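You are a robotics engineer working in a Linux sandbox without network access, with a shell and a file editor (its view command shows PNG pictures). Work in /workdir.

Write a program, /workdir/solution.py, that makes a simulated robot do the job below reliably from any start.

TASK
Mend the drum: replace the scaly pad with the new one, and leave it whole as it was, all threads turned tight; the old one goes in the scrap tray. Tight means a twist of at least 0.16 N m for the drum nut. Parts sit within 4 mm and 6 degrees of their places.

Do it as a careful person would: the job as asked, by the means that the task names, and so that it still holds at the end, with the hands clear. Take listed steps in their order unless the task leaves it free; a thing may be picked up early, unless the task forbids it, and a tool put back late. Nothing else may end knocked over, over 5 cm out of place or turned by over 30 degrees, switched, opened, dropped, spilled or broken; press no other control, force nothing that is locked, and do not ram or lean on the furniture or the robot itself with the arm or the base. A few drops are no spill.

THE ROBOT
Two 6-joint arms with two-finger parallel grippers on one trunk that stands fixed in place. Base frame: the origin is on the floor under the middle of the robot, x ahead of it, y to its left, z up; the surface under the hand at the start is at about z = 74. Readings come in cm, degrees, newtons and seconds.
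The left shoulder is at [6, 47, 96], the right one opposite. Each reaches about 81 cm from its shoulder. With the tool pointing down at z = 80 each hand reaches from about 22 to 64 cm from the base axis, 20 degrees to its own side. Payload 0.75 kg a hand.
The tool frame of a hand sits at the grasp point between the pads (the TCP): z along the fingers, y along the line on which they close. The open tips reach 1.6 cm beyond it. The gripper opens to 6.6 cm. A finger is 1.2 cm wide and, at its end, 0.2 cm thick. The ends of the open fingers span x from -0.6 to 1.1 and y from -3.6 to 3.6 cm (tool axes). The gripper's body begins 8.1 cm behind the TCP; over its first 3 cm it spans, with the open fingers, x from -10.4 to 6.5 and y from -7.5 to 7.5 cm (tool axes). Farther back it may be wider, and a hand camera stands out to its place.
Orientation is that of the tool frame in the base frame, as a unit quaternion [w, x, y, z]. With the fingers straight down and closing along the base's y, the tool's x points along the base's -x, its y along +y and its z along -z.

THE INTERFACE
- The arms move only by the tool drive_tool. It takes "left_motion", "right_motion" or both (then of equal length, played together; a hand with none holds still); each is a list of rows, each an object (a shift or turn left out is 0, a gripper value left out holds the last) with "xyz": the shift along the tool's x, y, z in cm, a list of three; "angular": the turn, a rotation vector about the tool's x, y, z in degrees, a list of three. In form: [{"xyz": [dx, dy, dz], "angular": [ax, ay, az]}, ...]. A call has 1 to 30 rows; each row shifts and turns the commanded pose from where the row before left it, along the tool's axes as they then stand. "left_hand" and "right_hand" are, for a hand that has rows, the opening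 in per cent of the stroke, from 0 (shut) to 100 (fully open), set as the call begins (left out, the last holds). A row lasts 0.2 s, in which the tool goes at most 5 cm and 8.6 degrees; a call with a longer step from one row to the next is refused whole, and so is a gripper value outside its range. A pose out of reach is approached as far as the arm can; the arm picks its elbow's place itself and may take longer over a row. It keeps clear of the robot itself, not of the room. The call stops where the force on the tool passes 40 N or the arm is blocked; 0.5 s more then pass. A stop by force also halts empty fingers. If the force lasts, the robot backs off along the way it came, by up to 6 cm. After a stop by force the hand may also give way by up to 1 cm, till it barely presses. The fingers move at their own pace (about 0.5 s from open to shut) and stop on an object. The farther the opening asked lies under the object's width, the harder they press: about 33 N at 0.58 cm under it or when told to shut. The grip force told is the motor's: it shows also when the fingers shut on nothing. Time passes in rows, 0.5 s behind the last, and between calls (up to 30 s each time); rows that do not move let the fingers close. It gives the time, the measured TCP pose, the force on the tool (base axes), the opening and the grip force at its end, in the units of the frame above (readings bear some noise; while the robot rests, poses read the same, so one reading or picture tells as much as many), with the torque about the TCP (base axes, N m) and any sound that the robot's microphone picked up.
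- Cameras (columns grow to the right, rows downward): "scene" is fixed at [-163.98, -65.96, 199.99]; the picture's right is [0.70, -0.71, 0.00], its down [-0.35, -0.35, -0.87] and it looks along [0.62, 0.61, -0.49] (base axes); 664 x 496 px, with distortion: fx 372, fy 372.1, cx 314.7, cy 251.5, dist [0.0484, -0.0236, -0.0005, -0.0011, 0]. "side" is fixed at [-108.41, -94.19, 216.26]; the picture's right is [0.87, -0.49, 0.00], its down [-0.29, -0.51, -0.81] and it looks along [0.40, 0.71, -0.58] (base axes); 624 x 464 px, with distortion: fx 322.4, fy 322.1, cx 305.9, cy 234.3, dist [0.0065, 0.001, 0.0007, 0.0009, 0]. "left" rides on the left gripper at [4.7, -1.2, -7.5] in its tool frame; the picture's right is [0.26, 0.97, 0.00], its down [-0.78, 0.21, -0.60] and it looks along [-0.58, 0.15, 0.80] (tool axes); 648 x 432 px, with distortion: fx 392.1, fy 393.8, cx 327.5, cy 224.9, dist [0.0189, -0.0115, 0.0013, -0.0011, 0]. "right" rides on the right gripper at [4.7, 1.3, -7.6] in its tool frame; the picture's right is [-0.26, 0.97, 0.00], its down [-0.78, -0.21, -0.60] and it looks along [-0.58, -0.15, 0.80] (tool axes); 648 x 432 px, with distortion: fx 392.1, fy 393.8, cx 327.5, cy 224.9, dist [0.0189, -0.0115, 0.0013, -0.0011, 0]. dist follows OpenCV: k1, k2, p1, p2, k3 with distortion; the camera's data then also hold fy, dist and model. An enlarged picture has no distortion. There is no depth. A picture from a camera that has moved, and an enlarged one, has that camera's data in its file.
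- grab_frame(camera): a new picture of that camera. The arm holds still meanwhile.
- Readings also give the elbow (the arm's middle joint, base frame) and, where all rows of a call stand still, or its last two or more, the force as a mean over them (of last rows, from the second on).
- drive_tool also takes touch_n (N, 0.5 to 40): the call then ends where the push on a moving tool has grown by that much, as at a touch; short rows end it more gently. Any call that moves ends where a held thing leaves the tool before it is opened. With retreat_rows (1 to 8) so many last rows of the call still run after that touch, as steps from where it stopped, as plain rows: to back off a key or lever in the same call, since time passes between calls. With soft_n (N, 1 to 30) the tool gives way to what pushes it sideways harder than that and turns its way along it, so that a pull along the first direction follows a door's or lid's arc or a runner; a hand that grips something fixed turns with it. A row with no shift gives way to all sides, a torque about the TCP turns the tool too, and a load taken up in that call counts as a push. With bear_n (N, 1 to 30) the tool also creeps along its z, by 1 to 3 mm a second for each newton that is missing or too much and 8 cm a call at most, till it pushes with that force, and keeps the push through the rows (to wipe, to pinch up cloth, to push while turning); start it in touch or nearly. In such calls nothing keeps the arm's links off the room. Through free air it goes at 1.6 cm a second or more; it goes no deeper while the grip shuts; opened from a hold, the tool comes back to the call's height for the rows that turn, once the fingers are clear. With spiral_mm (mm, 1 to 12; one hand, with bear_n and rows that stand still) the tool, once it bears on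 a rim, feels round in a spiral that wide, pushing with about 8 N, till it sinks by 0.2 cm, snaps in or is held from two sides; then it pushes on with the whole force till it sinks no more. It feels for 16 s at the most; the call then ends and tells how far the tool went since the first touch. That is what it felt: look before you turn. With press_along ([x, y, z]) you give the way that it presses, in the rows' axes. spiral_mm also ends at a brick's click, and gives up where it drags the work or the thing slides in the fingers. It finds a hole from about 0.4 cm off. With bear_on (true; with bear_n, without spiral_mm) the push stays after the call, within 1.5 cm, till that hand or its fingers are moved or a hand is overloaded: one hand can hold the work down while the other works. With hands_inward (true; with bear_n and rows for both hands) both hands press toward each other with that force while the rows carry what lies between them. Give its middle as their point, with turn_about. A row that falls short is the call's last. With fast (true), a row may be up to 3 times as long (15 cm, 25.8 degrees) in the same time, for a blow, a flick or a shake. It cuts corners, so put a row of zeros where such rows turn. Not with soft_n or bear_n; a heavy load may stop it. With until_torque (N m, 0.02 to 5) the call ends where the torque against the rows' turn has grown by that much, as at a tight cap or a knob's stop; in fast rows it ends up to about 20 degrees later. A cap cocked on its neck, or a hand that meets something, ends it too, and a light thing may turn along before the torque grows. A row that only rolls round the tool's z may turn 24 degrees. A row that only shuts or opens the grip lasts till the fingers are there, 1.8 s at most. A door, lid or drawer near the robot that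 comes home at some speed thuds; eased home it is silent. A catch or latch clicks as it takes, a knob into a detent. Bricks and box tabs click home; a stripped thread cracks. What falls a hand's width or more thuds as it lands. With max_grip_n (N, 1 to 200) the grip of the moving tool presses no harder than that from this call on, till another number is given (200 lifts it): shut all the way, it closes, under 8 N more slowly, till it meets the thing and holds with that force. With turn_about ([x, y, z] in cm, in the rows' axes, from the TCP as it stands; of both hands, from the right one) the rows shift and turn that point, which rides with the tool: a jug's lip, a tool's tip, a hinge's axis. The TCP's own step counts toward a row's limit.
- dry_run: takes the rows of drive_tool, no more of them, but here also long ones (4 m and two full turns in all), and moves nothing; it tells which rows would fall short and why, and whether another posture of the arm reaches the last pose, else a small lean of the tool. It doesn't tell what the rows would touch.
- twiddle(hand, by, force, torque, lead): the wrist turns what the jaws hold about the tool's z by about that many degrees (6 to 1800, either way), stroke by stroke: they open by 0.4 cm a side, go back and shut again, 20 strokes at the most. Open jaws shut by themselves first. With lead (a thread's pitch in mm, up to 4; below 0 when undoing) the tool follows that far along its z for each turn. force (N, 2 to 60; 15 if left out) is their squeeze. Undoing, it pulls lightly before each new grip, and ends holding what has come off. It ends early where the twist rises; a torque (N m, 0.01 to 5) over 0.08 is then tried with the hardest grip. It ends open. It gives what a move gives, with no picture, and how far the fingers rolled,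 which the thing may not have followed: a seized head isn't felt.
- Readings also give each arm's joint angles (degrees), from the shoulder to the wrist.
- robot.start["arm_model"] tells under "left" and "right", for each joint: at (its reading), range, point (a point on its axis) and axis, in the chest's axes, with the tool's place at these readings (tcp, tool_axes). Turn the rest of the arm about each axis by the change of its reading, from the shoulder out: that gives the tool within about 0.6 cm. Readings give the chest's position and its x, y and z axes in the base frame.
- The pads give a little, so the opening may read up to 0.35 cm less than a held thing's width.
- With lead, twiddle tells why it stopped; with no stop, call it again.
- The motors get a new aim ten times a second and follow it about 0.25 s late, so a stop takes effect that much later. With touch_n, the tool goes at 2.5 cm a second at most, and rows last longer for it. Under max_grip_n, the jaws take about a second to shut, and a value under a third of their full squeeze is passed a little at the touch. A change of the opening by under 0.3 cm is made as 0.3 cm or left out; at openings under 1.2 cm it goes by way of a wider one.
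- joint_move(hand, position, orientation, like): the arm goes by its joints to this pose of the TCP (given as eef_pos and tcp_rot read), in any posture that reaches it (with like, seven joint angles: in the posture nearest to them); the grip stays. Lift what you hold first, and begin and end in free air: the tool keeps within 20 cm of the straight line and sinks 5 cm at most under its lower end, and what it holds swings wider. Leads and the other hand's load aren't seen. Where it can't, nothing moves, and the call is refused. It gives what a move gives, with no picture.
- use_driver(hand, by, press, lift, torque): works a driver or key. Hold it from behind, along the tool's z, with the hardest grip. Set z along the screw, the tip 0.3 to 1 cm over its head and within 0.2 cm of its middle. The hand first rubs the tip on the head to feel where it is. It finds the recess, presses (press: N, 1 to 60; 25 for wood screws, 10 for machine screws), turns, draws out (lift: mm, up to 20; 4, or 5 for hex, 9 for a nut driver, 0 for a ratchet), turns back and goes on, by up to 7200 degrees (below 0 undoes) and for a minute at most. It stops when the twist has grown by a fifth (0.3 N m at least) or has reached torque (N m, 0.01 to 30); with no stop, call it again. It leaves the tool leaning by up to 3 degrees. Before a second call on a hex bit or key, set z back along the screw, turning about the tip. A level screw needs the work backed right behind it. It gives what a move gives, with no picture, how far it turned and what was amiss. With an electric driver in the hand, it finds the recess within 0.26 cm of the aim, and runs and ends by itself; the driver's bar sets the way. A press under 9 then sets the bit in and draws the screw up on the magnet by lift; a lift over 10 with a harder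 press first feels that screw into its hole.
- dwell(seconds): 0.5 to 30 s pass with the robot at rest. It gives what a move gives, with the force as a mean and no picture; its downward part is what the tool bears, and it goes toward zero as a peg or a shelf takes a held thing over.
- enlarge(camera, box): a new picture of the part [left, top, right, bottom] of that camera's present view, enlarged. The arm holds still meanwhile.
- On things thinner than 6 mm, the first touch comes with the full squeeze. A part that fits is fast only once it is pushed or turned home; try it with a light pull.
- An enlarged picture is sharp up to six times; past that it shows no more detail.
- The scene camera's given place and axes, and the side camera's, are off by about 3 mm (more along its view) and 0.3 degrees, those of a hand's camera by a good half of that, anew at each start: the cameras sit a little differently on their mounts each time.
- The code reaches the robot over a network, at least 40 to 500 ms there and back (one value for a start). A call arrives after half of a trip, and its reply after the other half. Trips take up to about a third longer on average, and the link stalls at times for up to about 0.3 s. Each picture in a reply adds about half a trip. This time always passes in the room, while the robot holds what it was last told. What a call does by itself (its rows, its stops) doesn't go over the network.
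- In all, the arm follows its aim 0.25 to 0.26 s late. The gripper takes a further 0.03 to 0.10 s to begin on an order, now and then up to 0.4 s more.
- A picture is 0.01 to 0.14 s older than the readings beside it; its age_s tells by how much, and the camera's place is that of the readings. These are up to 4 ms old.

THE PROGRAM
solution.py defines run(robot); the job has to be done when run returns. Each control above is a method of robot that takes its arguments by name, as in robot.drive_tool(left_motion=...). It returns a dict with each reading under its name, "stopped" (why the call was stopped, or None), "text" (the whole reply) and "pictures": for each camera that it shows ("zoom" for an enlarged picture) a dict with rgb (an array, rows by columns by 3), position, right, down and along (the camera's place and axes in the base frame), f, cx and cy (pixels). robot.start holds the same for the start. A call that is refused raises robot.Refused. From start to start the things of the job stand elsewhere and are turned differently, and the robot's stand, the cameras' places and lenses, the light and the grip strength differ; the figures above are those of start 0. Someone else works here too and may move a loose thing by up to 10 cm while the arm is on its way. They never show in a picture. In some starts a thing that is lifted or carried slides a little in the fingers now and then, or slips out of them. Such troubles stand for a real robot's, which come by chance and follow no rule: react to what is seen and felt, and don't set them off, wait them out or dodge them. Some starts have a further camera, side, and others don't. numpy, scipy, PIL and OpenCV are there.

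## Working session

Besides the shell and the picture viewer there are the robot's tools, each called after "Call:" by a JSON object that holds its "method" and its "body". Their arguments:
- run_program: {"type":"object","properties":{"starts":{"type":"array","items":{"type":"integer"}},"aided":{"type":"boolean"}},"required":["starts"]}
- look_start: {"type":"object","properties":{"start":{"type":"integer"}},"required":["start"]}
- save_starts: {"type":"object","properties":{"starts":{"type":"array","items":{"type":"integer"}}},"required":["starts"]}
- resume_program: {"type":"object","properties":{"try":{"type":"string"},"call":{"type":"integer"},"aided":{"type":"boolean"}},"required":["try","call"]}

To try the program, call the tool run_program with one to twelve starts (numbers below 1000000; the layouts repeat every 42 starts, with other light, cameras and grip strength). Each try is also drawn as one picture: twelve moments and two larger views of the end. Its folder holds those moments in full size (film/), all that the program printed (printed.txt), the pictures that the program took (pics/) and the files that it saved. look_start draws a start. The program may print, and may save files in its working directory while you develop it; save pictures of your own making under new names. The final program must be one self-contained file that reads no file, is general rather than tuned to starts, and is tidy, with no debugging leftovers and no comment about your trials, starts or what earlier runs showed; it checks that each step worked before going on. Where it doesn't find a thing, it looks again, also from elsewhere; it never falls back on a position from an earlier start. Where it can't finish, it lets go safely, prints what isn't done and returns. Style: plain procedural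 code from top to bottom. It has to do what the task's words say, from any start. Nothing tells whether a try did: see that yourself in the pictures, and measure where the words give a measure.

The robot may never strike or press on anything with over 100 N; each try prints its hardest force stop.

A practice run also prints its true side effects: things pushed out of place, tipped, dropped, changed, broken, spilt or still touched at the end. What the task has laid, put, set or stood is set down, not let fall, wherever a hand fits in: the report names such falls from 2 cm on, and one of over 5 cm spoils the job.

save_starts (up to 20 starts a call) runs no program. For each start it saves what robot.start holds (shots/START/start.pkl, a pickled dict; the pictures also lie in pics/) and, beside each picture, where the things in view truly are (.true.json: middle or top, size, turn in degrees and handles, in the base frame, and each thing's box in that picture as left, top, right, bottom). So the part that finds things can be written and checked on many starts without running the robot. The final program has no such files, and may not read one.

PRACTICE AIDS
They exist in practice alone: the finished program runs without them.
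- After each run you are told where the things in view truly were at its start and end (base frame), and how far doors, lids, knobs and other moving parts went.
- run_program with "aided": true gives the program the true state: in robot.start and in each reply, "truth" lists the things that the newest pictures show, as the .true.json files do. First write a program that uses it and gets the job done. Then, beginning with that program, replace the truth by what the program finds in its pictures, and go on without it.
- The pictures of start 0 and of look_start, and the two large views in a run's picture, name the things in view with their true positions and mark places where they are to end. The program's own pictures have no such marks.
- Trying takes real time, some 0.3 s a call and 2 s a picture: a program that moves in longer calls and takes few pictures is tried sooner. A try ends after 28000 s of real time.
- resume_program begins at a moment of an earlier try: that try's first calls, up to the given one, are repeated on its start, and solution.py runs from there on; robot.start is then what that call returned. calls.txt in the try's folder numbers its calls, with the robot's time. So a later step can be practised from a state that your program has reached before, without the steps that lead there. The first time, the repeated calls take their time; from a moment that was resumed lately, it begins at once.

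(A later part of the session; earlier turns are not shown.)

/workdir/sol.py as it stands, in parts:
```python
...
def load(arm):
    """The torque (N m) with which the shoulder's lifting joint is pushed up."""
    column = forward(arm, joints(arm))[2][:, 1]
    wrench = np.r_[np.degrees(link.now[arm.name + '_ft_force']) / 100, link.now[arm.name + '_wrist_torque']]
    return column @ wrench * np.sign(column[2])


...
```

Call:
{"method": "run_program", "body": {"starts": [409,410,411,412,413,414,415,416,417,418,419,420]}}

```text
start 409: the program ran to its end; ended at 1178 s after 719 calls; force stops 0; side effects: none; picture: runs/088_start409/film.png
truly, at the start (base frame, cm): new pad middle [38.8, 37.6, 81.2], turned -143.0 degrees; end wheel middle [36.5, 9.0, 90.0], turned -90.0 degrees; thrust collar middle [36.5, 9.0, 91.9], turned -90.0 degrees; drum nut middle [36.5, 9.0, 93.1], turned -90.0 degrees; axle bush middle [36.5, 9.0, 95.0], turned -90.0 degrees; scaly pad middle [36.5, 9.0, 83.4], turned -90.0 degrees; scrap top [36.0, -17.5, 75.6], turned -90.0 degrees; drum cage middle [36.5, 9.0, 85.5], turned -90.0 degrees; drum kit board middle [32.0, 9.0, 75.5], turned -90.0 degrees; scrap tray middle [36.0, -17.5, 76.9], turned -90.0 degrees
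truly, at the end (base frame, cm): new pad middle [36.4, 9.0, 83.4], turned -147.0 degrees; end wheel middle [36.5, 9.0, 90.0], turned -88.0 degrees; thrust collar middle [36.5, 9.0, 91.9], turned -62.0 degrees; drum nut middle [36.5, 9.0, 93.1], turned 20.0 degrees; axle bush middle [36.5, 9.0, 95.0], turned -91.0 degrees; scaly pad middle [36.6, -17.6, 81.6], turned -87.0 degrees; scrap top [36.0, -17.5, 75.6], turned -90.0 degrees; scrap tray middle [36.0, -17.5, 76.9], turned -90.0 degrees; drum cage middle [36.5, 9.0, 85.5], turned -93.0 degrees; drum kit board middle [32.0, 9.0, 75.5], turned -90.0 degrees
Mishap: the thrust collar slipped out of the fingers
Mishap: the end wheel slipped out of the fingers
The drum is mended.

start 410: the program ran to its end; ended at 1125 s after 669 calls; force stops 0; side effects: none; picture: runs/088_start410/film.png
truly, at the start (base frame, cm): new pad middle [41.6, 12.2, 81.2], turned 79.0 degrees; end wheel middle [36.5, -6.0, 90.0], turned -90.0 degrees; thrust collar middle [36.5, -6.0, 91.9], turned -90.0 degrees; drum nut middle [36.5, -6.0, 93.1], turned -90.0 degrees; scaly pad middle [36.5, -6.0, 83.4], turned -90.0 degrees; scrap top [36.0, -32.5, 75.6], turned -90.0 degrees; drum cage middle [36.5, -6.0, 85.5], turned -90.0 degrees; scrap tray middle [36.0, -32.5, 76.9], turned -90.0 degrees; drum kit board middle [32.0, -6.0, 75.5], turned -90.0 degrees
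truly, at the end (base frame, cm): new pad middle [36.4, -6.0, 83.4], turned 75.0 degrees; end wheel middle [36.5, -5.9, 90.0], turned -89.0 degrees; scaly pad middle [35.7, -33.5, 81.6], turned -87.0 degrees; scrap top [36.0, -32.5, 75.6], turned -90.0 degrees; scrap tray middle [36.0, -32.5, 76.9], turned -90.0 degrees; drum leaflet middle [66.1, -31.6, 87.3], turned -80.0 degrees; drum cage middle [36.5, -6.0, 85.5], turned -92.0 degrees
The drum is mended.

start 411: the program ran to its end; ended at 947 s after 748 calls; force stops 0; side effects: none; picture: runs/088_start411/film.png
truly, at the start (base frame, cm): new pad middle [36.3, 15.1, 81.2], turned 105.0 degrees; end wheel middle [36.5, -6.0, 90.0], turned -90.0 degrees; thrust collar middle [36.5, -6.0, 91.9], turned -90.0 degrees; drum nut middle [36.5, -6.0, 93.1], turned -90.0 degrees; axle bush middle [36.5, -6.0, 95.0], turned -90.0 degrees; scaly pad middle [36.5, -6.0, 83.4], turned -90.0 degrees; scrap top [36.0, -32.5, 75.6], turned -90.0 degrees; drum cage middle [36.5, -6.0, 85.5], turned -90.0 degrees; drum kit board middle [32.0, -6.0, 75.5], turned -90.0 degrees; scrap tray middle [36.0, -32.5, 76.9], turned -90.0 degrees
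truly, at the end (base frame, cm): new pad middle [36.4, -6.1, 83.4], turned 98.0 degrees; end wheel middle [36.5, -6.1, 90.0], turned -91.0 degrees; scaly pad middle [35.5, -32.3, 81.6], turned -87.0 degrees; scrap top [36.0, -32.5, 75.6], turned -90.0 degrees; scrap tray middle [36.0, -32.5, 76.9], turned -90.0 degrees; drum leaflet middle [66.4, -29.9, 87.3], turned -80.0 degrees; drum cage middle [36.5, -6.0, 85.5], turned -93.0 degrees
Mishap: the drum nut slipped out of the fingers
The drum is mended.

start 412: the program ran to its end; ended at 1145 s after 716 calls; force stops 0; side effects: none; picture: runs/088_start412/film.png
truly, at the start (base frame, cm): new pad middle [43.8, 23.7, 81.2], turned 56.0 degrees; end wheel middle [36.5, -1.0, 90.0], turned -90.0 degrees; thrust collar middle [36.5, -1.0, 91.9], turned -90.0 degrees; drum nut middle [36.5, -1.0, 93.1], turned -90.0 degrees; axle bush middle [36.5, -1.0, 95.0], turned -90.0 degrees; scaly pad middle [36.5, -1.0, 83.4], turned -90.0 degrees; scrap top [36.0, -27.5, 75.6], turned -90.0 degrees; drum cage middle [36.5, -1.0, 85.5], turned -90.0 degrees; drum kit board middle [32.0, -1.0, 75.5], turned -90.0 degrees; scrap tray middle [36.0, -27.5, 76.9], turned -90.0 degrees
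truly, at the end (base frame, cm): new pad middle [36.5, -1.1, 83.4], turned 54.0 degrees; end wheel middle [36.5, -1.0, 90.0], turned -95.0 degrees; thrust collar middle [36.5, -1.0, 91.9], turned -95.0 degrees; drum nut middle [36.5, -1.0, 93.1], turned 6.0 degrees; axle bush middle [36.5, -1.0, 95.0], turned -90.0 degrees; scaly pad middle [35.9, -27.6, 81.6], turned -94.0 degrees; scrap top [36.0, -27.5, 75.6], turned -90.0 degrees; scrap tray middle [36.0, -27.5, 76.9], turned -90.0 degrees; drum leaflet middle [64.2, -31.5, 87.3], turned -98.0 degrees
The drum is mended.

start 413: the program ran to its end; ended at 1037 s after 703 calls; force stops 0; side effects: none; picture: runs/088_start413/film.png
truly, at the start (base frame, cm): new pad middle [33.9, 37.5, 81.2], turned 37.0 degrees; end wheel middle [36.5, 9.0, 90.0], turned -90.0 degrees; thrust collar middle [36.5, 9.0, 91.9], turned -90.0 degrees; drum nut middle [36.5, 9.0, 93.1], turned -90.0 degrees; scaly pad middle [36.5, 9.0, 83.4], turned -90.0 degrees; scrap top [36.0, -17.5, 75.6], turned -90.0 degrees; drum cage middle [36.5, 9.0, 85.5], turned -90.0 degrees; scrap tray middle [36.0, -17.5, 76.9], turned -90.0 degrees; drum kit board middle [32.0, 9.0, 75.5], turned -90.0 degrees
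truly, at the end (base frame, cm): new pad middle [36.4, 9.0, 83.4], turned 33.0 degrees; end wheel middle [36.5, 9.0, 90.0], turned -87.0 degrees; drum nut middle [36.5, 9.0, 93.1], turned 25.0 degrees; axle bush middle [36.5, 9.0, 95.0], turned -91.0 degrees; scaly pad middle [36.7, -17.8, 81.6], turned -88.0 degrees; scrap top [36.0, -17.5, 75.6], turned -90.0 degrees; scrap tray middle [36.0, -17.5, 76.9], turned -90.0 degrees; drum cage middle [36.5, 9.0, 85.5], turned -92.0 degrees; drum kit board middle [32.0, 9.0, 75.5], turned -90.0 degrees
The drum is mended.

start 414: the program ran to its end; ended at 1414 s after 910 calls; force stops 0; side effects: none; picture: runs/088_start414/film.png
truly, at the start (base frame, cm): new pad middle [37.0, 29.6, 81.2], turned 82.0 degrees; end wheel middle [36.5, -1.0, 90.0], turned -90.0 degrees; scaly pad middle [36.5, -1.0, 83.4], turned -90.0 degrees; scrap top [36.0, -27.5, 75.6], turned -90.0 degrees; drum cage middle [36.5, -1.0, 85.5], turned -90.0 degrees; drum kit board middle [32.0, -1.0, 75.5], turned -90.0 degrees; scrap tray middle [36.0, -27.5, 76.9], turned -90.0 degrees
truly, at the end (base frame, cm): new pad middle [36.5, -1.0, 83.4], turned 79.0 degrees; end wheel middle [36.5, -1.0, 90.0], turned -92.0 degrees; thrust collar middle [36.5, -1.0, 91.9], turned -103.0 degrees; axle bush middle [36.5, -1.0, 95.0], turned -82.0 degrees; scaly pad middle [35.9, -27.8, 81.6], turned -85.0 degrees; scrap top [36.0, -27.5, 75.6], turned -90.0 degrees; scrap tray middle [36.0, -27.5, 76.9], turned -90.0 degrees; drum leaflet middle [67.4, -27.3, 87.3], turned -105.0 degrees
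Mishap: the drum nut slipped out of the fingers
Mishap: the thrust collar slipped out of the fingers
The drum is mended.

start 415: the program ran to its end; ended at 929 s after 694 calls; force stops 0; side effects: none; picture: runs/088_start415/film.png
truly, at the start (base frame, cm): new pad middle [51.4, 28.7, 81.2], turned -165.0 degrees; end wheel middle [41.5, 4.0, 90.0], turned -90.0 degrees; thrust collar middle [41.5, 4.0, 91.9], turned -90.0 degrees; drum nut middle [41.5, 4.0, 93.1], turned -90.0 degrees; axle bush middle [41.5, 4.0, 95.0], turned -90.0 degrees; scaly pad middle [41.5, 4.0, 83.4], turned -90.0 degrees; scrap top [41.0, -22.5, 75.6], turned -90.0 degrees; drum cage middle [41.5, 4.0, 85.5], turned -90.0 degrees; scrap tray middle [41.0, -22.5, 76.9], turned -90.0 degrees; drum kit board middle [37.0, 4.0, 75.5], turned -90.0 degrees
truly, at the end (base frame, cm): new pad middle [41.4, 3.9, 83.4], turned -175.0 degrees; end wheel middle [41.5, 4.0, 90.0], turned -91.0 degrees; thrust collar middle [41.4, 4.0, 91.9], turned -86.0 degrees; drum nut middle [41.5, 4.0, 93.1], turned -38.0 degrees; axle bush middle [41.5, 4.0, 95.0], turned -91.0 degrees; scaly pad middle [41.3, -22.6, 81.6], turned -90.0 degrees; scrap top [41.0, -22.5, 75.6], turned -90.0 degrees; scrap tray middle [41.0, -22.5, 76.9], turned -90.0 degrees; drum cage middle [41.5, 4.0, 85.5], turned -93.0 degrees
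Mishap: the new pad came loose in the fingers
The drum is mended.

start 416: the program ran to its end; ended at 988 s after 714 calls; force stops 0; side effects: none; picture: runs/088_start416/film.png
truly, at the start (base frame, cm): new pad middle [36.5, 14.0, 81.2], turned -132.0 degrees; end wheel middle [36.5, -6.0, 90.0], turned -90.0 degrees; drum nut middle [36.5, -6.0, 93.1], turned -90.0 degrees; scaly pad middle [36.5, -6.0, 83.4], turned -90.0 degrees; scrap top [36.0, -32.5, 75.6], turned -90.0 degrees; drum cage middle [36.5, -6.0, 85.5], turned -90.0 degrees; scrap tray middle [36.0, -32.5, 76.9], turned -90.0 degrees; drum kit board middle [32.0, -6.0, 75.5], turned -90.0 degrees; drum leaflet middle [68.3, -33.5, 87.3], turned -104.0 degrees
truly, at the end (base frame, cm): new pad middle [36.4, -6.0, 83.4], turned -137.0 degrees; end wheel middle [36.5, -5.9, 90.0], turned -90.0 degrees; drum nut middle [36.5, -6.0, 93.1], turned -34.0 degrees; scaly pad middle [35.7, -32.5, 81.6], turned -85.0 degrees; scrap top [36.0, -32.5, 75.6], turned -90.0 degrees; scrap tray middle [36.0, -32.5, 76.9], turned -90.0 degrees; drum leaflet middle [68.3, -33.5, 87.3], turned -104.0 degrees; drum cage middle [36.5, -6.0, 85.5], turned -92.0 degrees
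The drum is mended.

start 417: the program ran to its end; ended at 1003 s after 714 calls; force stops 0; side effects: none; picture: runs/088_start417/film.png
truly, at the start (base frame, cm): new pad middle [37.9, 23.4, 81.2], turned 66.0 degrees; end wheel middle [36.5, 4.0, 90.0], turned -90.0 degrees; drum nut middle [36.5, 4.0, 93.1], turned -90.0 degrees; scaly pad middle [36.5, 4.0, 83.4], turned -90.0 degrees; scrap top [36.0, -22.5, 75.6], turned -90.0 degrees; drum cage middle [36.5, 4.0, 85.5], turned -90.0 degrees; drum kit board middle [32.0, 4.0, 75.5], turned -90.0 degrees; scrap tray middle [36.0, -22.5, 76.9], turned -90.0 degrees
truly, at the end (base frame, cm): new pad middle [36.6, 3.9, 83.4], turned 64.0 degrees; end wheel middle [36.5, 4.0, 90.0], turned -86.0 degrees; thrust collar middle [36.5, 4.0, 91.9], turned -79.0 degrees; drum nut middle [36.5, 4.0, 93.1], turned 22.0 degrees; axle bush middle [36.5, 4.0, 95.0], turned -90.0 degrees; scaly pad middle [35.7, -23.2, 81.6], turned -86.0 degrees; scrap top [36.0, -22.5, 75.6], turned -90.0 degrees; drum leaflet middle [59.3, -30.4, 87.3], turned -90.0 degrees; scrap tray middle [36.0, -22.5, 76.9], turned -90.0 degrees; drum cage middle [36.5, 4.0, 85.5], turned -92.0 degrees
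The drum is mended.

start 418: the program ran to its end; ended at 1157 s after 763 calls; force stops 0; side effects: none; picture: runs/088_start418/film.png
truly, at the start (base frame, cm): new pad middle [48.3, 19.1, 81.2], turned -80.0 degrees; end wheel middle [46.5, -11.0, 90.0], turned -90.0 degrees; thrust collar middle [46.5, -11.0, 91.9], turned -90.0 degrees; drum nut middle [46.5, -11.0, 93.1], turned -90.0 degrees; axle bush middle [46.5, -11.0, 95.0], turned -90.0 degrees; scaly pad middle [46.5, -11.0, 83.4], turned -90.0 degrees; scrap top [46.0, -37.5, 75.6], turned -90.0 degrees; drum cage middle [46.5, -11.0, 85.5], turned -90.0 degrees; drum kit board middle [42.0, -11.0, 75.5], turned -90.0 degrees; scrap tray middle [46.0, -37.5, 76.9], turned -90.0 degrees
truly, at the end (base frame, cm): new pad middle [46.6, -11.0, 83.4], turned -89.0 degrees; end wheel middle [46.6, -11.0, 90.0], turned -89.0 degrees; thrust collar middle [46.5, -11.0, 91.9], turned -102.0 degrees; axle bush middle [46.5, -11.0, 95.0], turned -91.0 degrees; scaly pad middle [45.8, -37.2, 81.6], turned -88.0 degrees; scrap top [46.0, -37.5, 75.6], turned -90.0 degrees; scrap tray middle [46.0, -37.5, 76.9], turned -90.0 degrees; drum cage middle [46.5, -11.0, 85.5], turned -92.0 degrees; drum kit board middle [42.0, -11.0, 75.5], turned -90.0 degrees
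The drum is mended.

start 419: the program ran to its end; ended at 1192 s after 774 calls; force stops 0; side effects: none; picture: runs/088_start419/film.png
truly, at the start (base frame, cm): new pad middle [32.0, 16.0, 81.2], turned 107.0 degrees; end wheel middle [36.5, -1.0, 90.0], turned -90.0 degrees; thrust collar middle [36.5, -1.0, 91.9], turned -90.0 degrees; drum nut middle [36.5, -1.0, 93.1], turned -90.0 degrees; axle bush middle [36.5, -1.0, 95.0], turned -90.0 degrees; scaly pad middle [36.5, -1.0, 83.4], turned -90.0 degrees; scrap top [36.0, -27.5, 75.6], turned -90.0 degrees; drum cage middle [36.5, -1.0, 85.5], turned -90.0 degrees; scrap tray middle [36.0, -27.5, 76.9], turned -90.0 degrees; drum kit board middle [32.0, -1.0, 75.5], turned -90.0 degrees
truly, at the end (base frame, cm): new pad middle [36.5, -1.0, 83.4], turned 104.0 degrees; end wheel middle [36.5, -1.0, 90.0], turned -89.0 degrees; scaly pad middle [36.4, -27.5, 81.6], turned -90.0 degrees; scrap top [36.0, -27.5, 75.6], turned -90.0 degrees; scrap tray middle [36.0, -27.5, 76.9], turned -90.0 degrees; drum leaflet middle [65.2, -30.6, 87.3], turned -81.0 degrees
The drum is mended.

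start 420: the program ran to its end; ended at 1108 s after 785 calls; force stops 0; side effects: none; picture: runs/088_start420/film.png
truly, at the start (base frame, cm): new pad middle [49.1, 24.1, 81.2], turned -151.0 degrees; end wheel middle [41.5, -6.0, 90.0], turned -90.0 degrees; drum nut middle [41.5, -6.0, 93.1], turned -90.0 degrees; scaly pad middle [41.5, -6.0, 83.4], turned -90.0 degrees; scrap top [41.0, -32.5, 75.6], turned -90.0 degrees; drum cage middle [41.5, -6.0, 85.5], turned -90.0 degrees; drum kit board middle [37.0, -6.0, 75.5], turned -90.0 degrees; scrap tray middle [41.0, -32.5, 76.9], turned -90.0 degrees
truly, at the end (base frame, cm): new pad middle [41.5, -5.9, 83.4], turned -156.0 degrees; end wheel middle [41.5, -5.9, 90.0], turned -89.0 degrees; drum nut middle [41.5, -6.0, 93.1], turned 27.0 degrees; scaly pad middle [41.0, -32.7, 81.6], turned -87.0 degrees; scrap top [41.0, -32.5, 75.6], turned -90.0 degrees; scrap tray middle [41.0, -32.5, 76.9], turned -90.0 degrees; drum cage middle [41.5, -6.0, 85.5], turned -92.0 degrees; drum leaflet middle [70.1, -36.6, 87.3], turned -104.0 degrees
The drum is mended.
```

```bash
cd /workdir && python3 - <<'E'
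import cv2,glob,numpy as np
ims=[]
for s in range(409,421):
    fs=sorted(glob.glob('runs/088_start%d/pics/*.png'%s),key=lambda f:int(f.split('/')[-1].split('_')[0]))
    fs=[f for f in fs if 'left' in f or 'right' in f]
    im=cv2.imread(fs[-2] if False else fs[-1])
    # last close-up taken over the axle
    for f in fs[::-1][:3]:
        import json
        p=json.load(open(f[:-4]+'.json'))['position']
        if p[2]<112: im=cv2.imread(f); break
    im=cv2.resize(im[0:300,170:500],(363,330))[::-1,::-1].copy()
    cv2.putText(im,str(s),(5,22),0,.7,(0,255,255),2); ims.append(im)
cv2.imwrite('tmp/m.png',np.vstack([np.hstack(ims[i:i+4]) for i in range(0,12,4)]))
E
```

```text
(no output)
```

View /workdir/tmp/m.png

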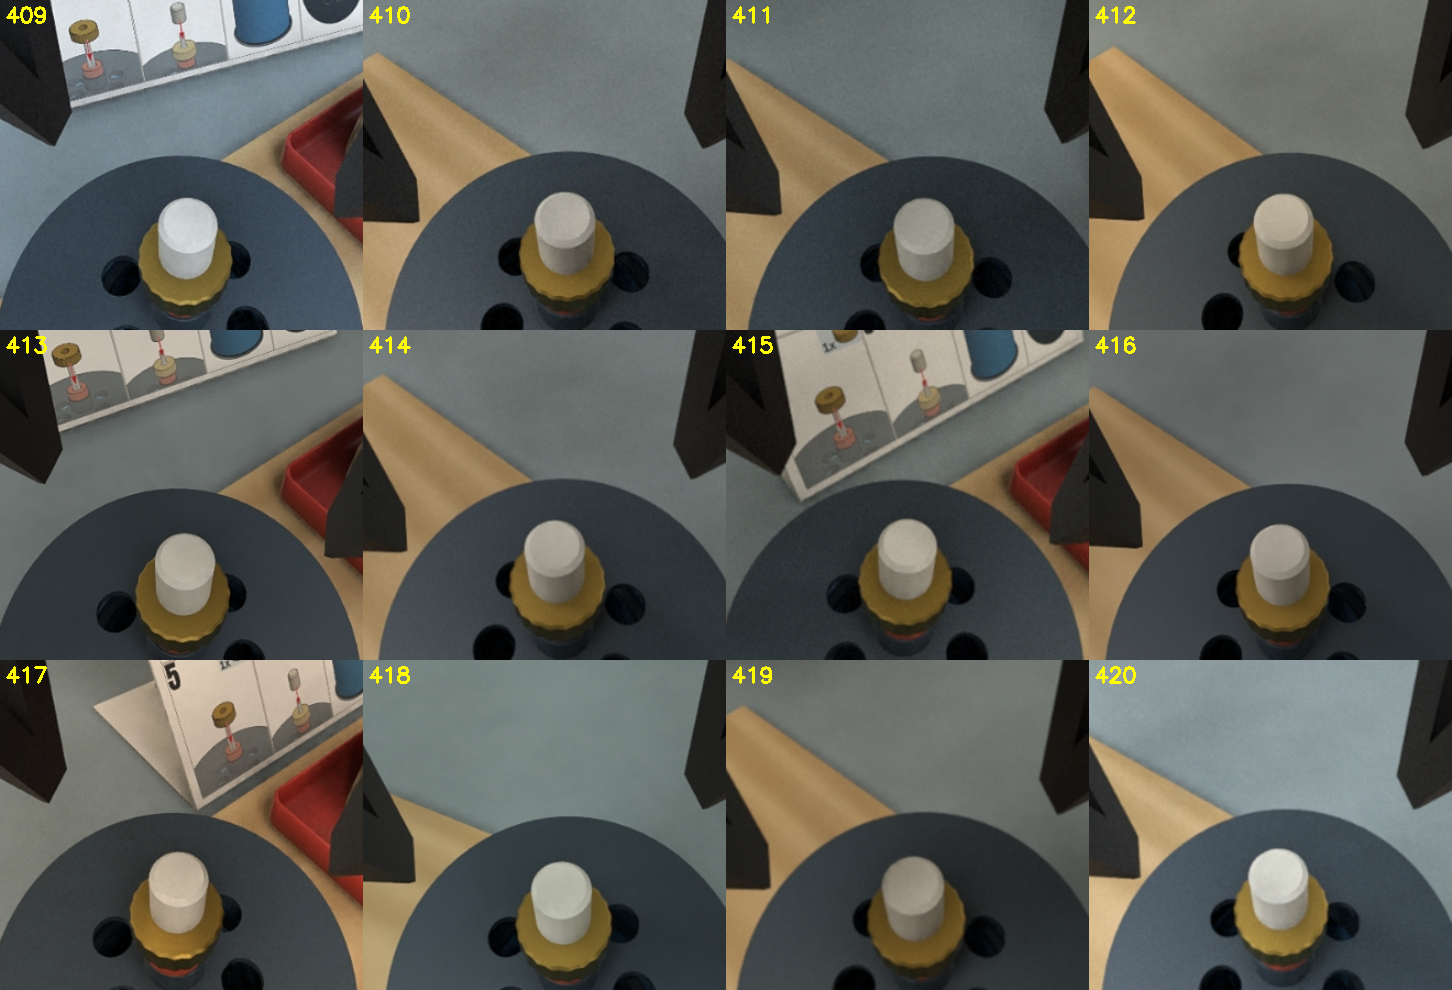

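```bash
cd /workdir && python3 - <<'E'
import cv2,glob,numpy as np
ims=[]
for s in (413,418,419):
    fs=sorted(glob.glob('runs/088_start%d/pics/*.png'%s),key=lambda f:int(f.split('/')[-1].split('_')[0]))
    num=[int(f.split('/')[-1].split('_')[0]) for f in fs]
    k=max(range(len(fs)-8,len(fs)),key=lambda i:num[i]-num[i-1])
    im=cv2.resize(cv2.imread(fs[k])[30:270,204:444],(360,360))[::-1,::-1].copy()
    cv2.putText(im,str(s),(5,22),0,.7,(0,255,255),2); ims.append(im)
cv2.imwrite('tmp/m.png',np.hstack(ims))
E
```

```text
(no output)
```

View /workdir/tmp/m.png

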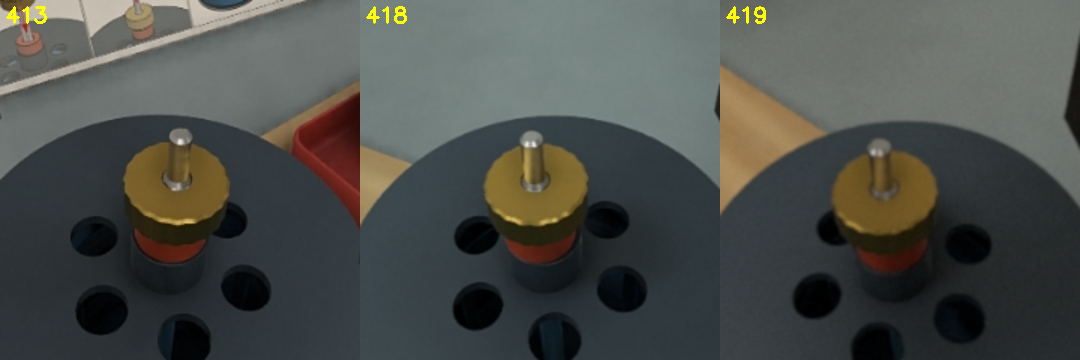

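Call:
{"method": "run_program", "body": {"starts": [421,423,425,427,429,431,433,435,437,439,441,446]}}

```text
start 421: the program ran to its end; ended at 943 s after 695 calls; force stops 0; side effects: none; picture: runs/089_start421/film.png
truly, at the start (base frame, cm): new pad middle [35.4, 11.8, 81.2], turned -90.0 degrees; end wheel middle [36.5, -6.0, 90.0], turned -90.0 degrees; thrust collar middle [36.5, -6.0, 91.9], turned -90.0 degrees; drum nut middle [36.5, -6.0, 93.1], turned -90.0 degrees; axle bush middle [36.5, -6.0, 95.0], turned -90.0 degrees; scaly pad middle [36.5, -6.0, 83.4], turned -90.0 degrees; scrap top [36.0, -32.5, 75.6], turned -90.0 degrees; drum cage middle [36.5, -6.0, 85.5], turned -90.0 degrees; scrap tray middle [36.0, -32.5, 76.9], turned -90.0 degrees; drum kit board middle [32.0, -6.0, 75.5], turned -90.0 degrees; drum leaflet middle [66.0, -37.0, 87.3], turned -74.0 degrees
truly, at the end (base frame, cm): new pad middle [36.4, -6.0, 83.4], turned -97.0 degrees; end wheel middle [36.5, -6.0, 90.0], turned -90.0 degrees; drum nut middle [36.5, -6.0, 93.1], turned -11.0 degrees; axle bush middle [36.5, -6.0, 95.0], turned -90.0 degrees; scaly pad middle [35.5, -32.5, 81.6], turned -88.0 degrees; scrap top [36.0, -32.5, 75.6], turned -90.0 degrees; scrap tray middle [36.0, -32.5, 76.9], turned -90.0 degrees; drum leaflet middle [66.0, -37.0, 87.3], turned -74.0 degrees; drum cage middle [36.5, -6.0, 85.5], turned -92.0 degrees
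The drum is mended.

start 423: the program ran to its end; ended at 1118 s after 778 calls; force stops 0; side effects: none; picture: runs/089_start423/film.png
truly, at the start (base frame, cm): new pad middle [41.5, 21.0, 81.2], turned -139.0 degrees; end wheel middle [41.5, 4.0, 90.0], turned -90.0 degrees; scaly pad middle [41.5, 4.0, 83.4], turned -90.0 degrees; scrap top [41.0, -22.5, 75.6], turned -90.0 degrees; drum cage middle [41.5, 4.0, 85.5], turned -90.0 degrees; drum kit board middle [37.0, 4.0, 75.5], turned -90.0 degrees; scrap tray middle [41.0, -22.5, 76.9], turned -90.0 degrees
truly, at the end (base frame, cm): new pad middle [41.5, 3.9, 83.4], turned -146.0 degrees; end wheel middle [41.5, 4.0, 90.0], turned -92.0 degrees; drum nut middle [41.5, 4.0, 93.1], turned -75.0 degrees; axle bush middle [41.5, 4.0, 95.0], turned -91.0 degrees; scaly pad middle [41.3, -22.5, 81.6], turned -91.0 degrees; scrap top [41.0, -22.5, 75.6], turned -90.0 degrees; scrap tray middle [41.0, -22.5, 76.9], turned -90.0 degrees; drum cage middle [41.5, 4.0, 85.5], turned -93.0 degrees
The drum is mended.

start 425: the program ran to its end; ended at 1163 s after 725 calls; force stops 0; side effects: none; picture: runs/089_start425/film.png
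truly, at the start (base frame, cm): new pad middle [37.8, 19.9, 81.2], turned -21.0 degrees; end wheel middle [36.5, -1.0, 90.0], turned -90.0 degrees; thrust collar middle [36.5, -1.0, 91.9], turned -90.0 degrees; drum nut middle [36.5, -1.0, 93.1], turned -90.0 degrees; axle bush middle [36.5, -1.0, 95.0], turned -90.0 degrees; scaly pad middle [36.5, -1.0, 83.4], turned -90.0 degrees; scrap top [36.0, -27.5, 75.6], turned -90.0 degrees; drum cage middle [36.5, -1.0, 85.5], turned -90.0 degrees; scrap tray middle [36.0, -27.5, 76.9], turned -90.0 degrees; drum kit board middle [32.0, -1.0, 75.5], turned -90.0 degrees
truly, at the end (base frame, cm): new pad middle [36.4, -1.0, 83.4], turned -23.0 degrees; end wheel middle [36.5, -1.0, 90.0], turned -91.0 degrees; scaly pad middle [36.0, -27.1, 81.6], turned -89.0 degrees; scrap top [36.0, -27.5, 75.6], turned -90.0 degrees; scrap tray middle [36.0, -27.5, 76.9], turned -90.0 degrees; drum leaflet middle [69.3, -26.5, 87.3], turned -74.0 degrees
The drum is mended.

start 427: the program ran to its end; ended at 1030 s after 724 calls; force stops 0; side effects: none; picture: runs/089_start427/film.png
truly, at the start (base frame, cm): new pad middle [35.6, 22.2, 81.2], turned 77.0 degrees; end wheel middle [41.5, 4.0, 90.0], turned -90.0 degrees; drum nut middle [41.5, 4.0, 93.1], turned -90.0 degrees; scaly pad middle [41.5, 4.0, 83.4], turned -90.0 degrees; scrap top [41.0, -22.5, 75.6], turned -90.0 degrees; drum cage middle [41.5, 4.0, 85.5], turned -90.0 degrees; drum kit board middle [37.0, 4.0, 75.5], turned -90.0 degrees; scrap tray middle [41.0, -22.5, 76.9], turned -90.0 degrees
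truly, at the end (base frame, cm): new pad middle [41.4, 3.9, 83.4], turned 76.0 degrees; end wheel middle [41.5, 4.0, 90.0], turned -90.0 degrees; thrust collar middle [41.5, 4.0, 91.9], turned -82.0 degrees; drum nut middle [41.5, 4.0, 93.1], turned 19.0 degrees; axle bush middle [41.5, 4.0, 95.0], turned -90.0 degrees; scaly pad middle [41.3, -22.2, 81.6], turned -88.0 degrees; scrap top [41.0, -22.5, 75.6], turned -90.0 degrees; scrap tray middle [41.0, -22.5, 76.9], turned -90.0 degrees; drum cage middle [41.5, 4.0, 85.5], turned -92.0 degrees
The drum is mended.

start 429: the program ran to its end; ended at 1047 s after 813 calls; force stops 0; side effects: none; picture: runs/089_start429/film.png
truly, at the start (base frame, cm): new pad middle [41.8, 25.8, 81.2], turned -63.0 degrees; end wheel middle [36.5, -1.0, 90.0], turned -90.0 degrees; scaly pad middle [36.5, -1.0, 83.4], turned -90.0 degrees; scrap top [36.0, -27.5, 75.6], turned -90.0 degrees; drum cage middle [36.5, -1.0, 85.5], turned -90.0 degrees; drum kit board middle [32.0, -1.0, 75.5], turned -90.0 degrees; scrap tray middle [36.0, -27.5, 76.9], turned -90.0 degrees
truly, at the end (base frame, cm): new pad middle [36.4, -1.0, 83.4], turned -67.0 degrees; end wheel middle [36.5, -1.0, 90.0], turned -90.0 degrees; scaly pad middle [35.6, -27.5, 81.6], turned -88.0 degrees; scrap top [36.0, -27.5, 75.6], turned -90.0 degrees; scrap tray middle [36.0, -27.5, 76.9], turned -90.0 degrees; drum leaflet middle [66.3, -26.7, 87.3], turned -90.0 degrees
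Mishap: the drum nut slipped out of the fingers
Mishap: the drum nut slipped out of the fingers
Mishap: the drum nut slipped out of the fingers
The drum is mended.

start 431: the program ran to its end; ended at 1152 s after 864 calls; force stops 0; side effects: none; picture: runs/089_start431/film.png
truly, at the start (base frame, cm): new pad middle [38.8, 20.0, 81.2], turned -168.0 degrees; end wheel middle [36.5, -1.0, 90.0], turned -90.0 degrees; drum nut middle [36.5, -1.0, 93.1], turned -90.0 degrees; axle bush middle [36.5, -1.0, 95.0], turned -90.0 degrees; scaly pad middle [36.5, -1.0, 83.4], turned -90.0 degrees; scrap top [36.0, -27.5, 75.6], turned -90.0 degrees; drum cage middle [36.5, -1.0, 85.5], turned -90.0 degrees; drum kit board middle [32.0, -1.0, 75.5], turned -90.0 degrees; scrap tray middle [36.0, -27.5, 76.9], turned -90.0 degrees
truly, at the end (base frame, cm): new pad middle [36.7, -1.0, 83.4], turned -166.0 degrees; end wheel middle [36.6, -0.9, 90.0], turned -92.0 degrees; drum nut middle [36.6, -0.9, 93.1], turned 1.0 degrees; axle bush middle [36.6, -0.9, 95.0], turned -81.0 degrees; scaly pad middle [36.1, -27.4, 81.6], turned -89.0 degrees; scrap top [36.1, -27.4, 75.6], turned -90.0 degrees; scrap tray middle [36.1, -27.4, 76.9], turned -90.0 degrees; drum leaflet middle [65.3, -27.1, 87.3], turned -84.0 degrees
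Mishap: the axle bush slipped out of the fingers
Mishap: the drum nut slipped out of the fingers
Mishap: the drum nut slipped out of the fingers
Mishap: the drum nut slipped out of the fingers
The drum is mended.

start 433: the program ran to its end; ended at 953 s after 703 calls; force stops 0; side effects: none; picture: runs/089_start433/film.png
truly, at the start (base frame, cm): new pad middle [42.0, 28.0, 81.2], turned -136.0 degrees; end wheel middle [36.5, -1.0, 90.0], turned -90.0 degrees; scaly pad middle [36.5, -1.0, 83.4], turned -90.0 degrees; scrap top [36.0, -27.5, 75.6], turned -90.0 degrees; drum cage middle [36.5, -1.0, 85.5], turned -90.0 degrees; drum kit board middle [32.0, -1.0, 75.5], turned -90.0 degrees; scrap tray middle [36.0, -27.5, 76.9], turned -90.0 degrees
truly, at the end (base frame, cm): new pad middle [36.4, -0.9, 83.4], turned -134.0 degrees; end wheel middle [36.5, -0.9, 90.0], turned -92.0 degrees; drum nut middle [36.5, -1.0, 93.1], turned 28.0 degrees; scaly pad middle [36.2, -27.4, 81.6], turned -93.0 degrees; scrap top [36.0, -27.5, 75.6], turned -90.0 degrees; scrap tray middle [36.0, -27.5, 76.9], turned -90.0 degrees; drum leaflet middle [63.0, -30.2, 87.3], turned -95.0 degrees
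The drum is mended.

start 435: the program ran to its end; ended at 1026 s after 714 calls; force stops 0; side effects: none; picture: runs/089_start435/film.png
truly, at the start (base frame, cm): new pad middle [36.2, 29.2, 81.2], turned -141.0 degrees; end wheel middle [36.5, -6.0, 90.0], turned -90.0 degrees; thrust collar middle [36.5, -6.0, 91.9], turned -90.0 degrees; drum nut middle [36.5, -6.0, 93.1], turned -90.0 degrees; axle bush middle [36.5, -6.0, 95.0], turned -90.0 degrees; scaly pad middle [36.5, -6.0, 83.4], turned -90.0 degrees; scrap top [36.0, -32.5, 75.6], turned -90.0 degrees; drum cage middle [36.5, -6.0, 85.5], turned -90.0 degrees; drum kit board middle [32.0, -6.0, 75.5], turned -90.0 degrees; scrap tray middle [36.0, -32.5, 76.9], turned -90.0 degrees
truly, at the end (base frame, cm): new pad middle [36.5, -6.0, 83.4], turned -141.0 degrees; end wheel middle [36.6, -6.0, 90.0], turned -90.0 degrees; drum nut middle [36.5, -6.0, 93.1], turned -1.0 degrees; scaly pad middle [35.8, -32.6, 81.6], turned -89.0 degrees; scrap top [36.0, -32.5, 75.6], turned -90.0 degrees; scrap tray middle [36.0, -32.5, 76.9], turned -90.0 degrees; drum leaflet middle [62.3, -35.5, 87.3], turned -84.0 degrees; drum cage middle [36.5, -6.0, 85.5], turned -92.0 degrees
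The drum is mended.

start 437: the program ran to its end; ended at 922 s after 713 calls; force stops 0; side effects: none; picture: runs/089_start437/film.png
truly, at the start (base frame, cm): new pad middle [43.5, 27.9, 81.2], turned -29.0 degrees; end wheel middle [41.5, -6.0, 90.0], turned -90.0 degrees; scaly pad middle [41.5, -6.0, 83.4], turned -90.0 degrees; scrap top [41.0, -32.5, 75.6], turned -90.0 degrees; drum cage middle [41.5, -6.0, 85.5], turned -90.0 degrees; drum kit board middle [37.0, -6.0, 75.5], turned -90.0 degrees; scrap tray middle [41.0, -32.5, 76.9], turned -90.0 degrees
truly, at the end (base frame, cm): new pad middle [41.5, -6.0, 83.4], turned -31.0 degrees; end wheel middle [41.6, -6.0, 90.0], turned -90.0 degrees; scaly pad middle [41.1, -33.6, 81.6], turned -85.0 degrees; scrap top [41.0, -32.5, 75.6], turned -90.0 degrees; scrap tray middle [41.0, -32.5, 76.9], turned -90.0 degrees; drum cage middle [41.5, -6.0, 85.5], turned -92.0 degrees
The drum is mended.

start 439: the program ran to its end; ended at 1247 s after 816 calls; force stops 0; side effects: none; picture: runs/089_start439/film.png
truly, at the start (base frame, cm): new pad middle [36.6, 24.3, 81.2], turned 63.0 degrees; end wheel middle [41.5, 4.0, 90.0], turned -90.0 degrees; thrust collar middle [41.5, 4.0, 91.9], turned -90.0 degrees; drum nut middle [41.5, 4.0, 93.1], turned -90.0 degrees; axle bush middle [41.5, 4.0, 95.0], turned -90.0 degrees; scaly pad middle [41.5, 4.0, 83.4], turned -90.0 degrees; scrap top [41.0, -22.5, 75.6], turned -90.0 degrees; drum cage middle [41.5, 4.0, 85.5], turned -90.0 degrees; drum kit board middle [37.0, 4.0, 75.5], turned -90.0 degrees; scrap tray middle [41.0, -22.5, 76.9], turned -90.0 degrees
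truly, at the end (base frame, cm): new pad middle [41.6, 4.1, 83.4], turned 59.0 degrees; end wheel middle [41.4, 4.0, 90.0], turned -89.0 degrees; thrust collar middle [41.5, 4.1, 91.9], turned -83.0 degrees; drum nut middle [41.5, 4.0, 93.1], turned 175.0 degrees; axle bush middle [41.5, 4.0, 95.0], turned -96.0 degrees; scaly pad middle [41.5, -22.2, 81.6], turned -88.0 degrees; scrap top [41.0, -22.5, 75.6], turned -90.0 degrees; scrap tray middle [41.0, -22.5, 76.9], turned -90.0 degrees; drum cage middle [41.5, 4.0, 85.5], turned -92.0 degrees
Mishap: the drum nut slipped out of the fingers
Mishap: the drum nut slipped out of the fingers
The drum is mended.

start 441: the program ran to its end; ended at 1100 s after 842 calls; force stops 0; side effects: none; picture: runs/089_start441/film.png
truly, at the start (base frame, cm): new pad middle [41.4, 22.7, 81.2], turned 39.0 degrees; end wheel middle [36.5, 4.0, 90.0], turned -90.0 degrees; drum nut middle [36.5, 4.0, 93.1], turned -90.0 degrees; scaly pad middle [36.5, 4.0, 83.4], turned -90.0 degrees; scrap top [36.0, -22.5, 75.6], turned -90.0 degrees; drum cage middle [36.5, 4.0, 85.5], turned -90.0 degrees; drum kit board middle [32.0, 4.0, 75.5], turned -90.0 degrees; scrap tray middle [36.0, -22.5, 76.9], turned -90.0 degrees
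truly, at the end (base frame, cm): new pad middle [36.4, 4.0, 83.4], turned 34.0 degrees; end wheel middle [36.5, 4.0, 90.0], turned -87.0 degrees; thrust collar middle [36.5, 4.0, 91.9], turned -87.0 degrees; drum nut middle [36.5, 4.0, 93.1], turned 29.0 degrees; axle bush middle [36.5, 4.0, 95.0], turned -89.0 degrees; scaly pad middle [35.9, -22.4, 81.6], turned -86.0 degrees; scrap top [36.0, -22.5, 75.6], turned -90.0 degrees; scrap tray middle [36.0, -22.5, 76.9], turned -90.0 degrees; drum leaflet middle [66.4, -25.3, 87.3], turned -108.0 degrees; drum cage middle [36.5, 4.0, 85.5], turned -92.0 degrees
Mishap: the new pad came loose in the fingers
The drum is mended.

start 446: the program ran to its end; ended at 1047 s after 858 calls; force stops 0; side effects: none; picture: runs/089_start446/film.png
truly, at the start (base frame, cm): new pad middle [46.8, 26.1, 81.2], turned 96.0 degrees; end wheel middle [46.5, 9.0, 90.0], turned -90.0 degrees; thrust collar middle [46.5, 9.0, 91.9], turned -90.0 degrees; drum nut middle [46.5, 9.0, 93.1], turned -90.0 degrees; axle bush middle [46.5, 9.0, 95.0], turned -90.0 degrees; scaly pad middle [46.5, 9.0, 83.4], turned -90.0 degrees; scrap top [46.0, -17.5, 75.6], turned -90.0 degrees; drum cage middle [46.5, 9.0, 85.5], turned -90.0 degrees; scrap tray middle [46.0, -17.5, 76.9], turned -90.0 degrees; drum kit board middle [42.0, 9.0, 75.5], turned -90.0 degrees
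truly, at the end (base frame, cm): new pad middle [46.4, 9.1, 83.4], turned 90.0 degrees; end wheel middle [46.5, 9.0, 90.0], turned -89.0 degrees; thrust collar middle [46.5, 9.0, 91.9], turned -104.0 degrees; drum nut middle [46.5, 9.0, 93.1], turned 27.0 degrees; axle bush middle [46.5, 9.0, 95.0], turned -88.0 degrees; scaly pad middle [47.9, -17.2, 81.6], turned -94.0 degrees; scrap tray middle [46.0, -17.5, 76.9], turned -90.0 degrees; drum cage middle [46.5, 9.0, 85.5], turned -92.0 degrees
The drum is mended.
```

```bash
cd /workdir && python3 - <<'E'
import cv2,glob,json,numpy as np
ims=[]
for s in (421,423,425,427,429,431,433,435,437,439,441,446):
    fs=sorted(glob.glob('runs/089_start%d/pics/*.png'%s),key=lambda f:int(f.split('/')[-1].split('_')[0]))
    fs=[f for f in fs if 'left' in f or 'right' in f]
    num=[int(f.split('/')[-1].split('_')[0]) for f in fs]
    k=max(range(len(fs)-14,len(fs)),key=lambda i:num[i]-num[i-1])
    a=cv2.resize(cv2.imread(fs[k])[40:240,234:414],(180,200))[::-1,::-1]
    b=cv2.resize(cv2.imread(fs[-1])[0:220,236:434],(180,200))[::-1,::-1]
    im=np.hstack([a,b]).copy(); cv2.putText(im,str(s),(5,22),0,.7,(0,255,255),2); ims.append(im)
cv2.imwrite('tmp/m.png',np.vstack([np.hstack(ims[i:i+4]) for i in range(0,12,4)]))
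E
cmp solution.py runs/089_start446/solution.py && cmp solution.py runs/088_start409/solution.py && echo "solution.py is the tested file"; for d in runs/08[89]_*; do echo -n "$(grep -c Mishap $d/printed.txt) "; done; echo; cat runs/08[89]_*/printed.txt | sort | uniq -c
```

```text
solution.py is the tested file
2 0 1 0 0 2 1 0 0 0 0 0 0 0 0 0 3 4 0 0 0 2 1 0 
      1 Mishap: the axle bush slipped out of the fingers
     10 Mishap: the drum nut slipped out of the fingers
      1 Mishap: the end wheel slipped out of the fingers
      2 Mishap: the new pad came loose in the fingers
      2 Mishap: the thrust collar slipped out of the fingers
     24 The drum is mended.
```

View /workdir/tmp/m.png

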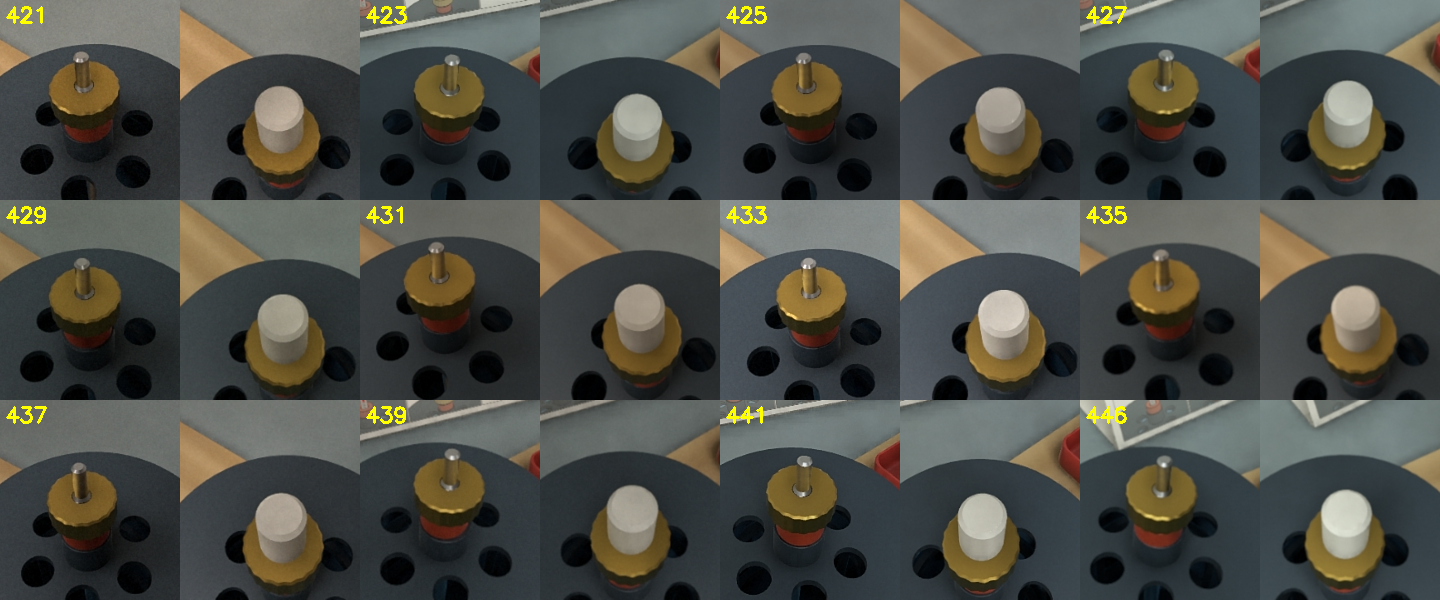

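```bash
cd /workdir && cmp solution.py sol.py && cmp solution.py old/final_088.py && echo same && python3 -m py_compile solution.py && wc -l solution.py && grep -nE "open\(|truth|imwrite|\.save\(|pickle" solution.py | head
```

```text
same
1996 solution.py
```

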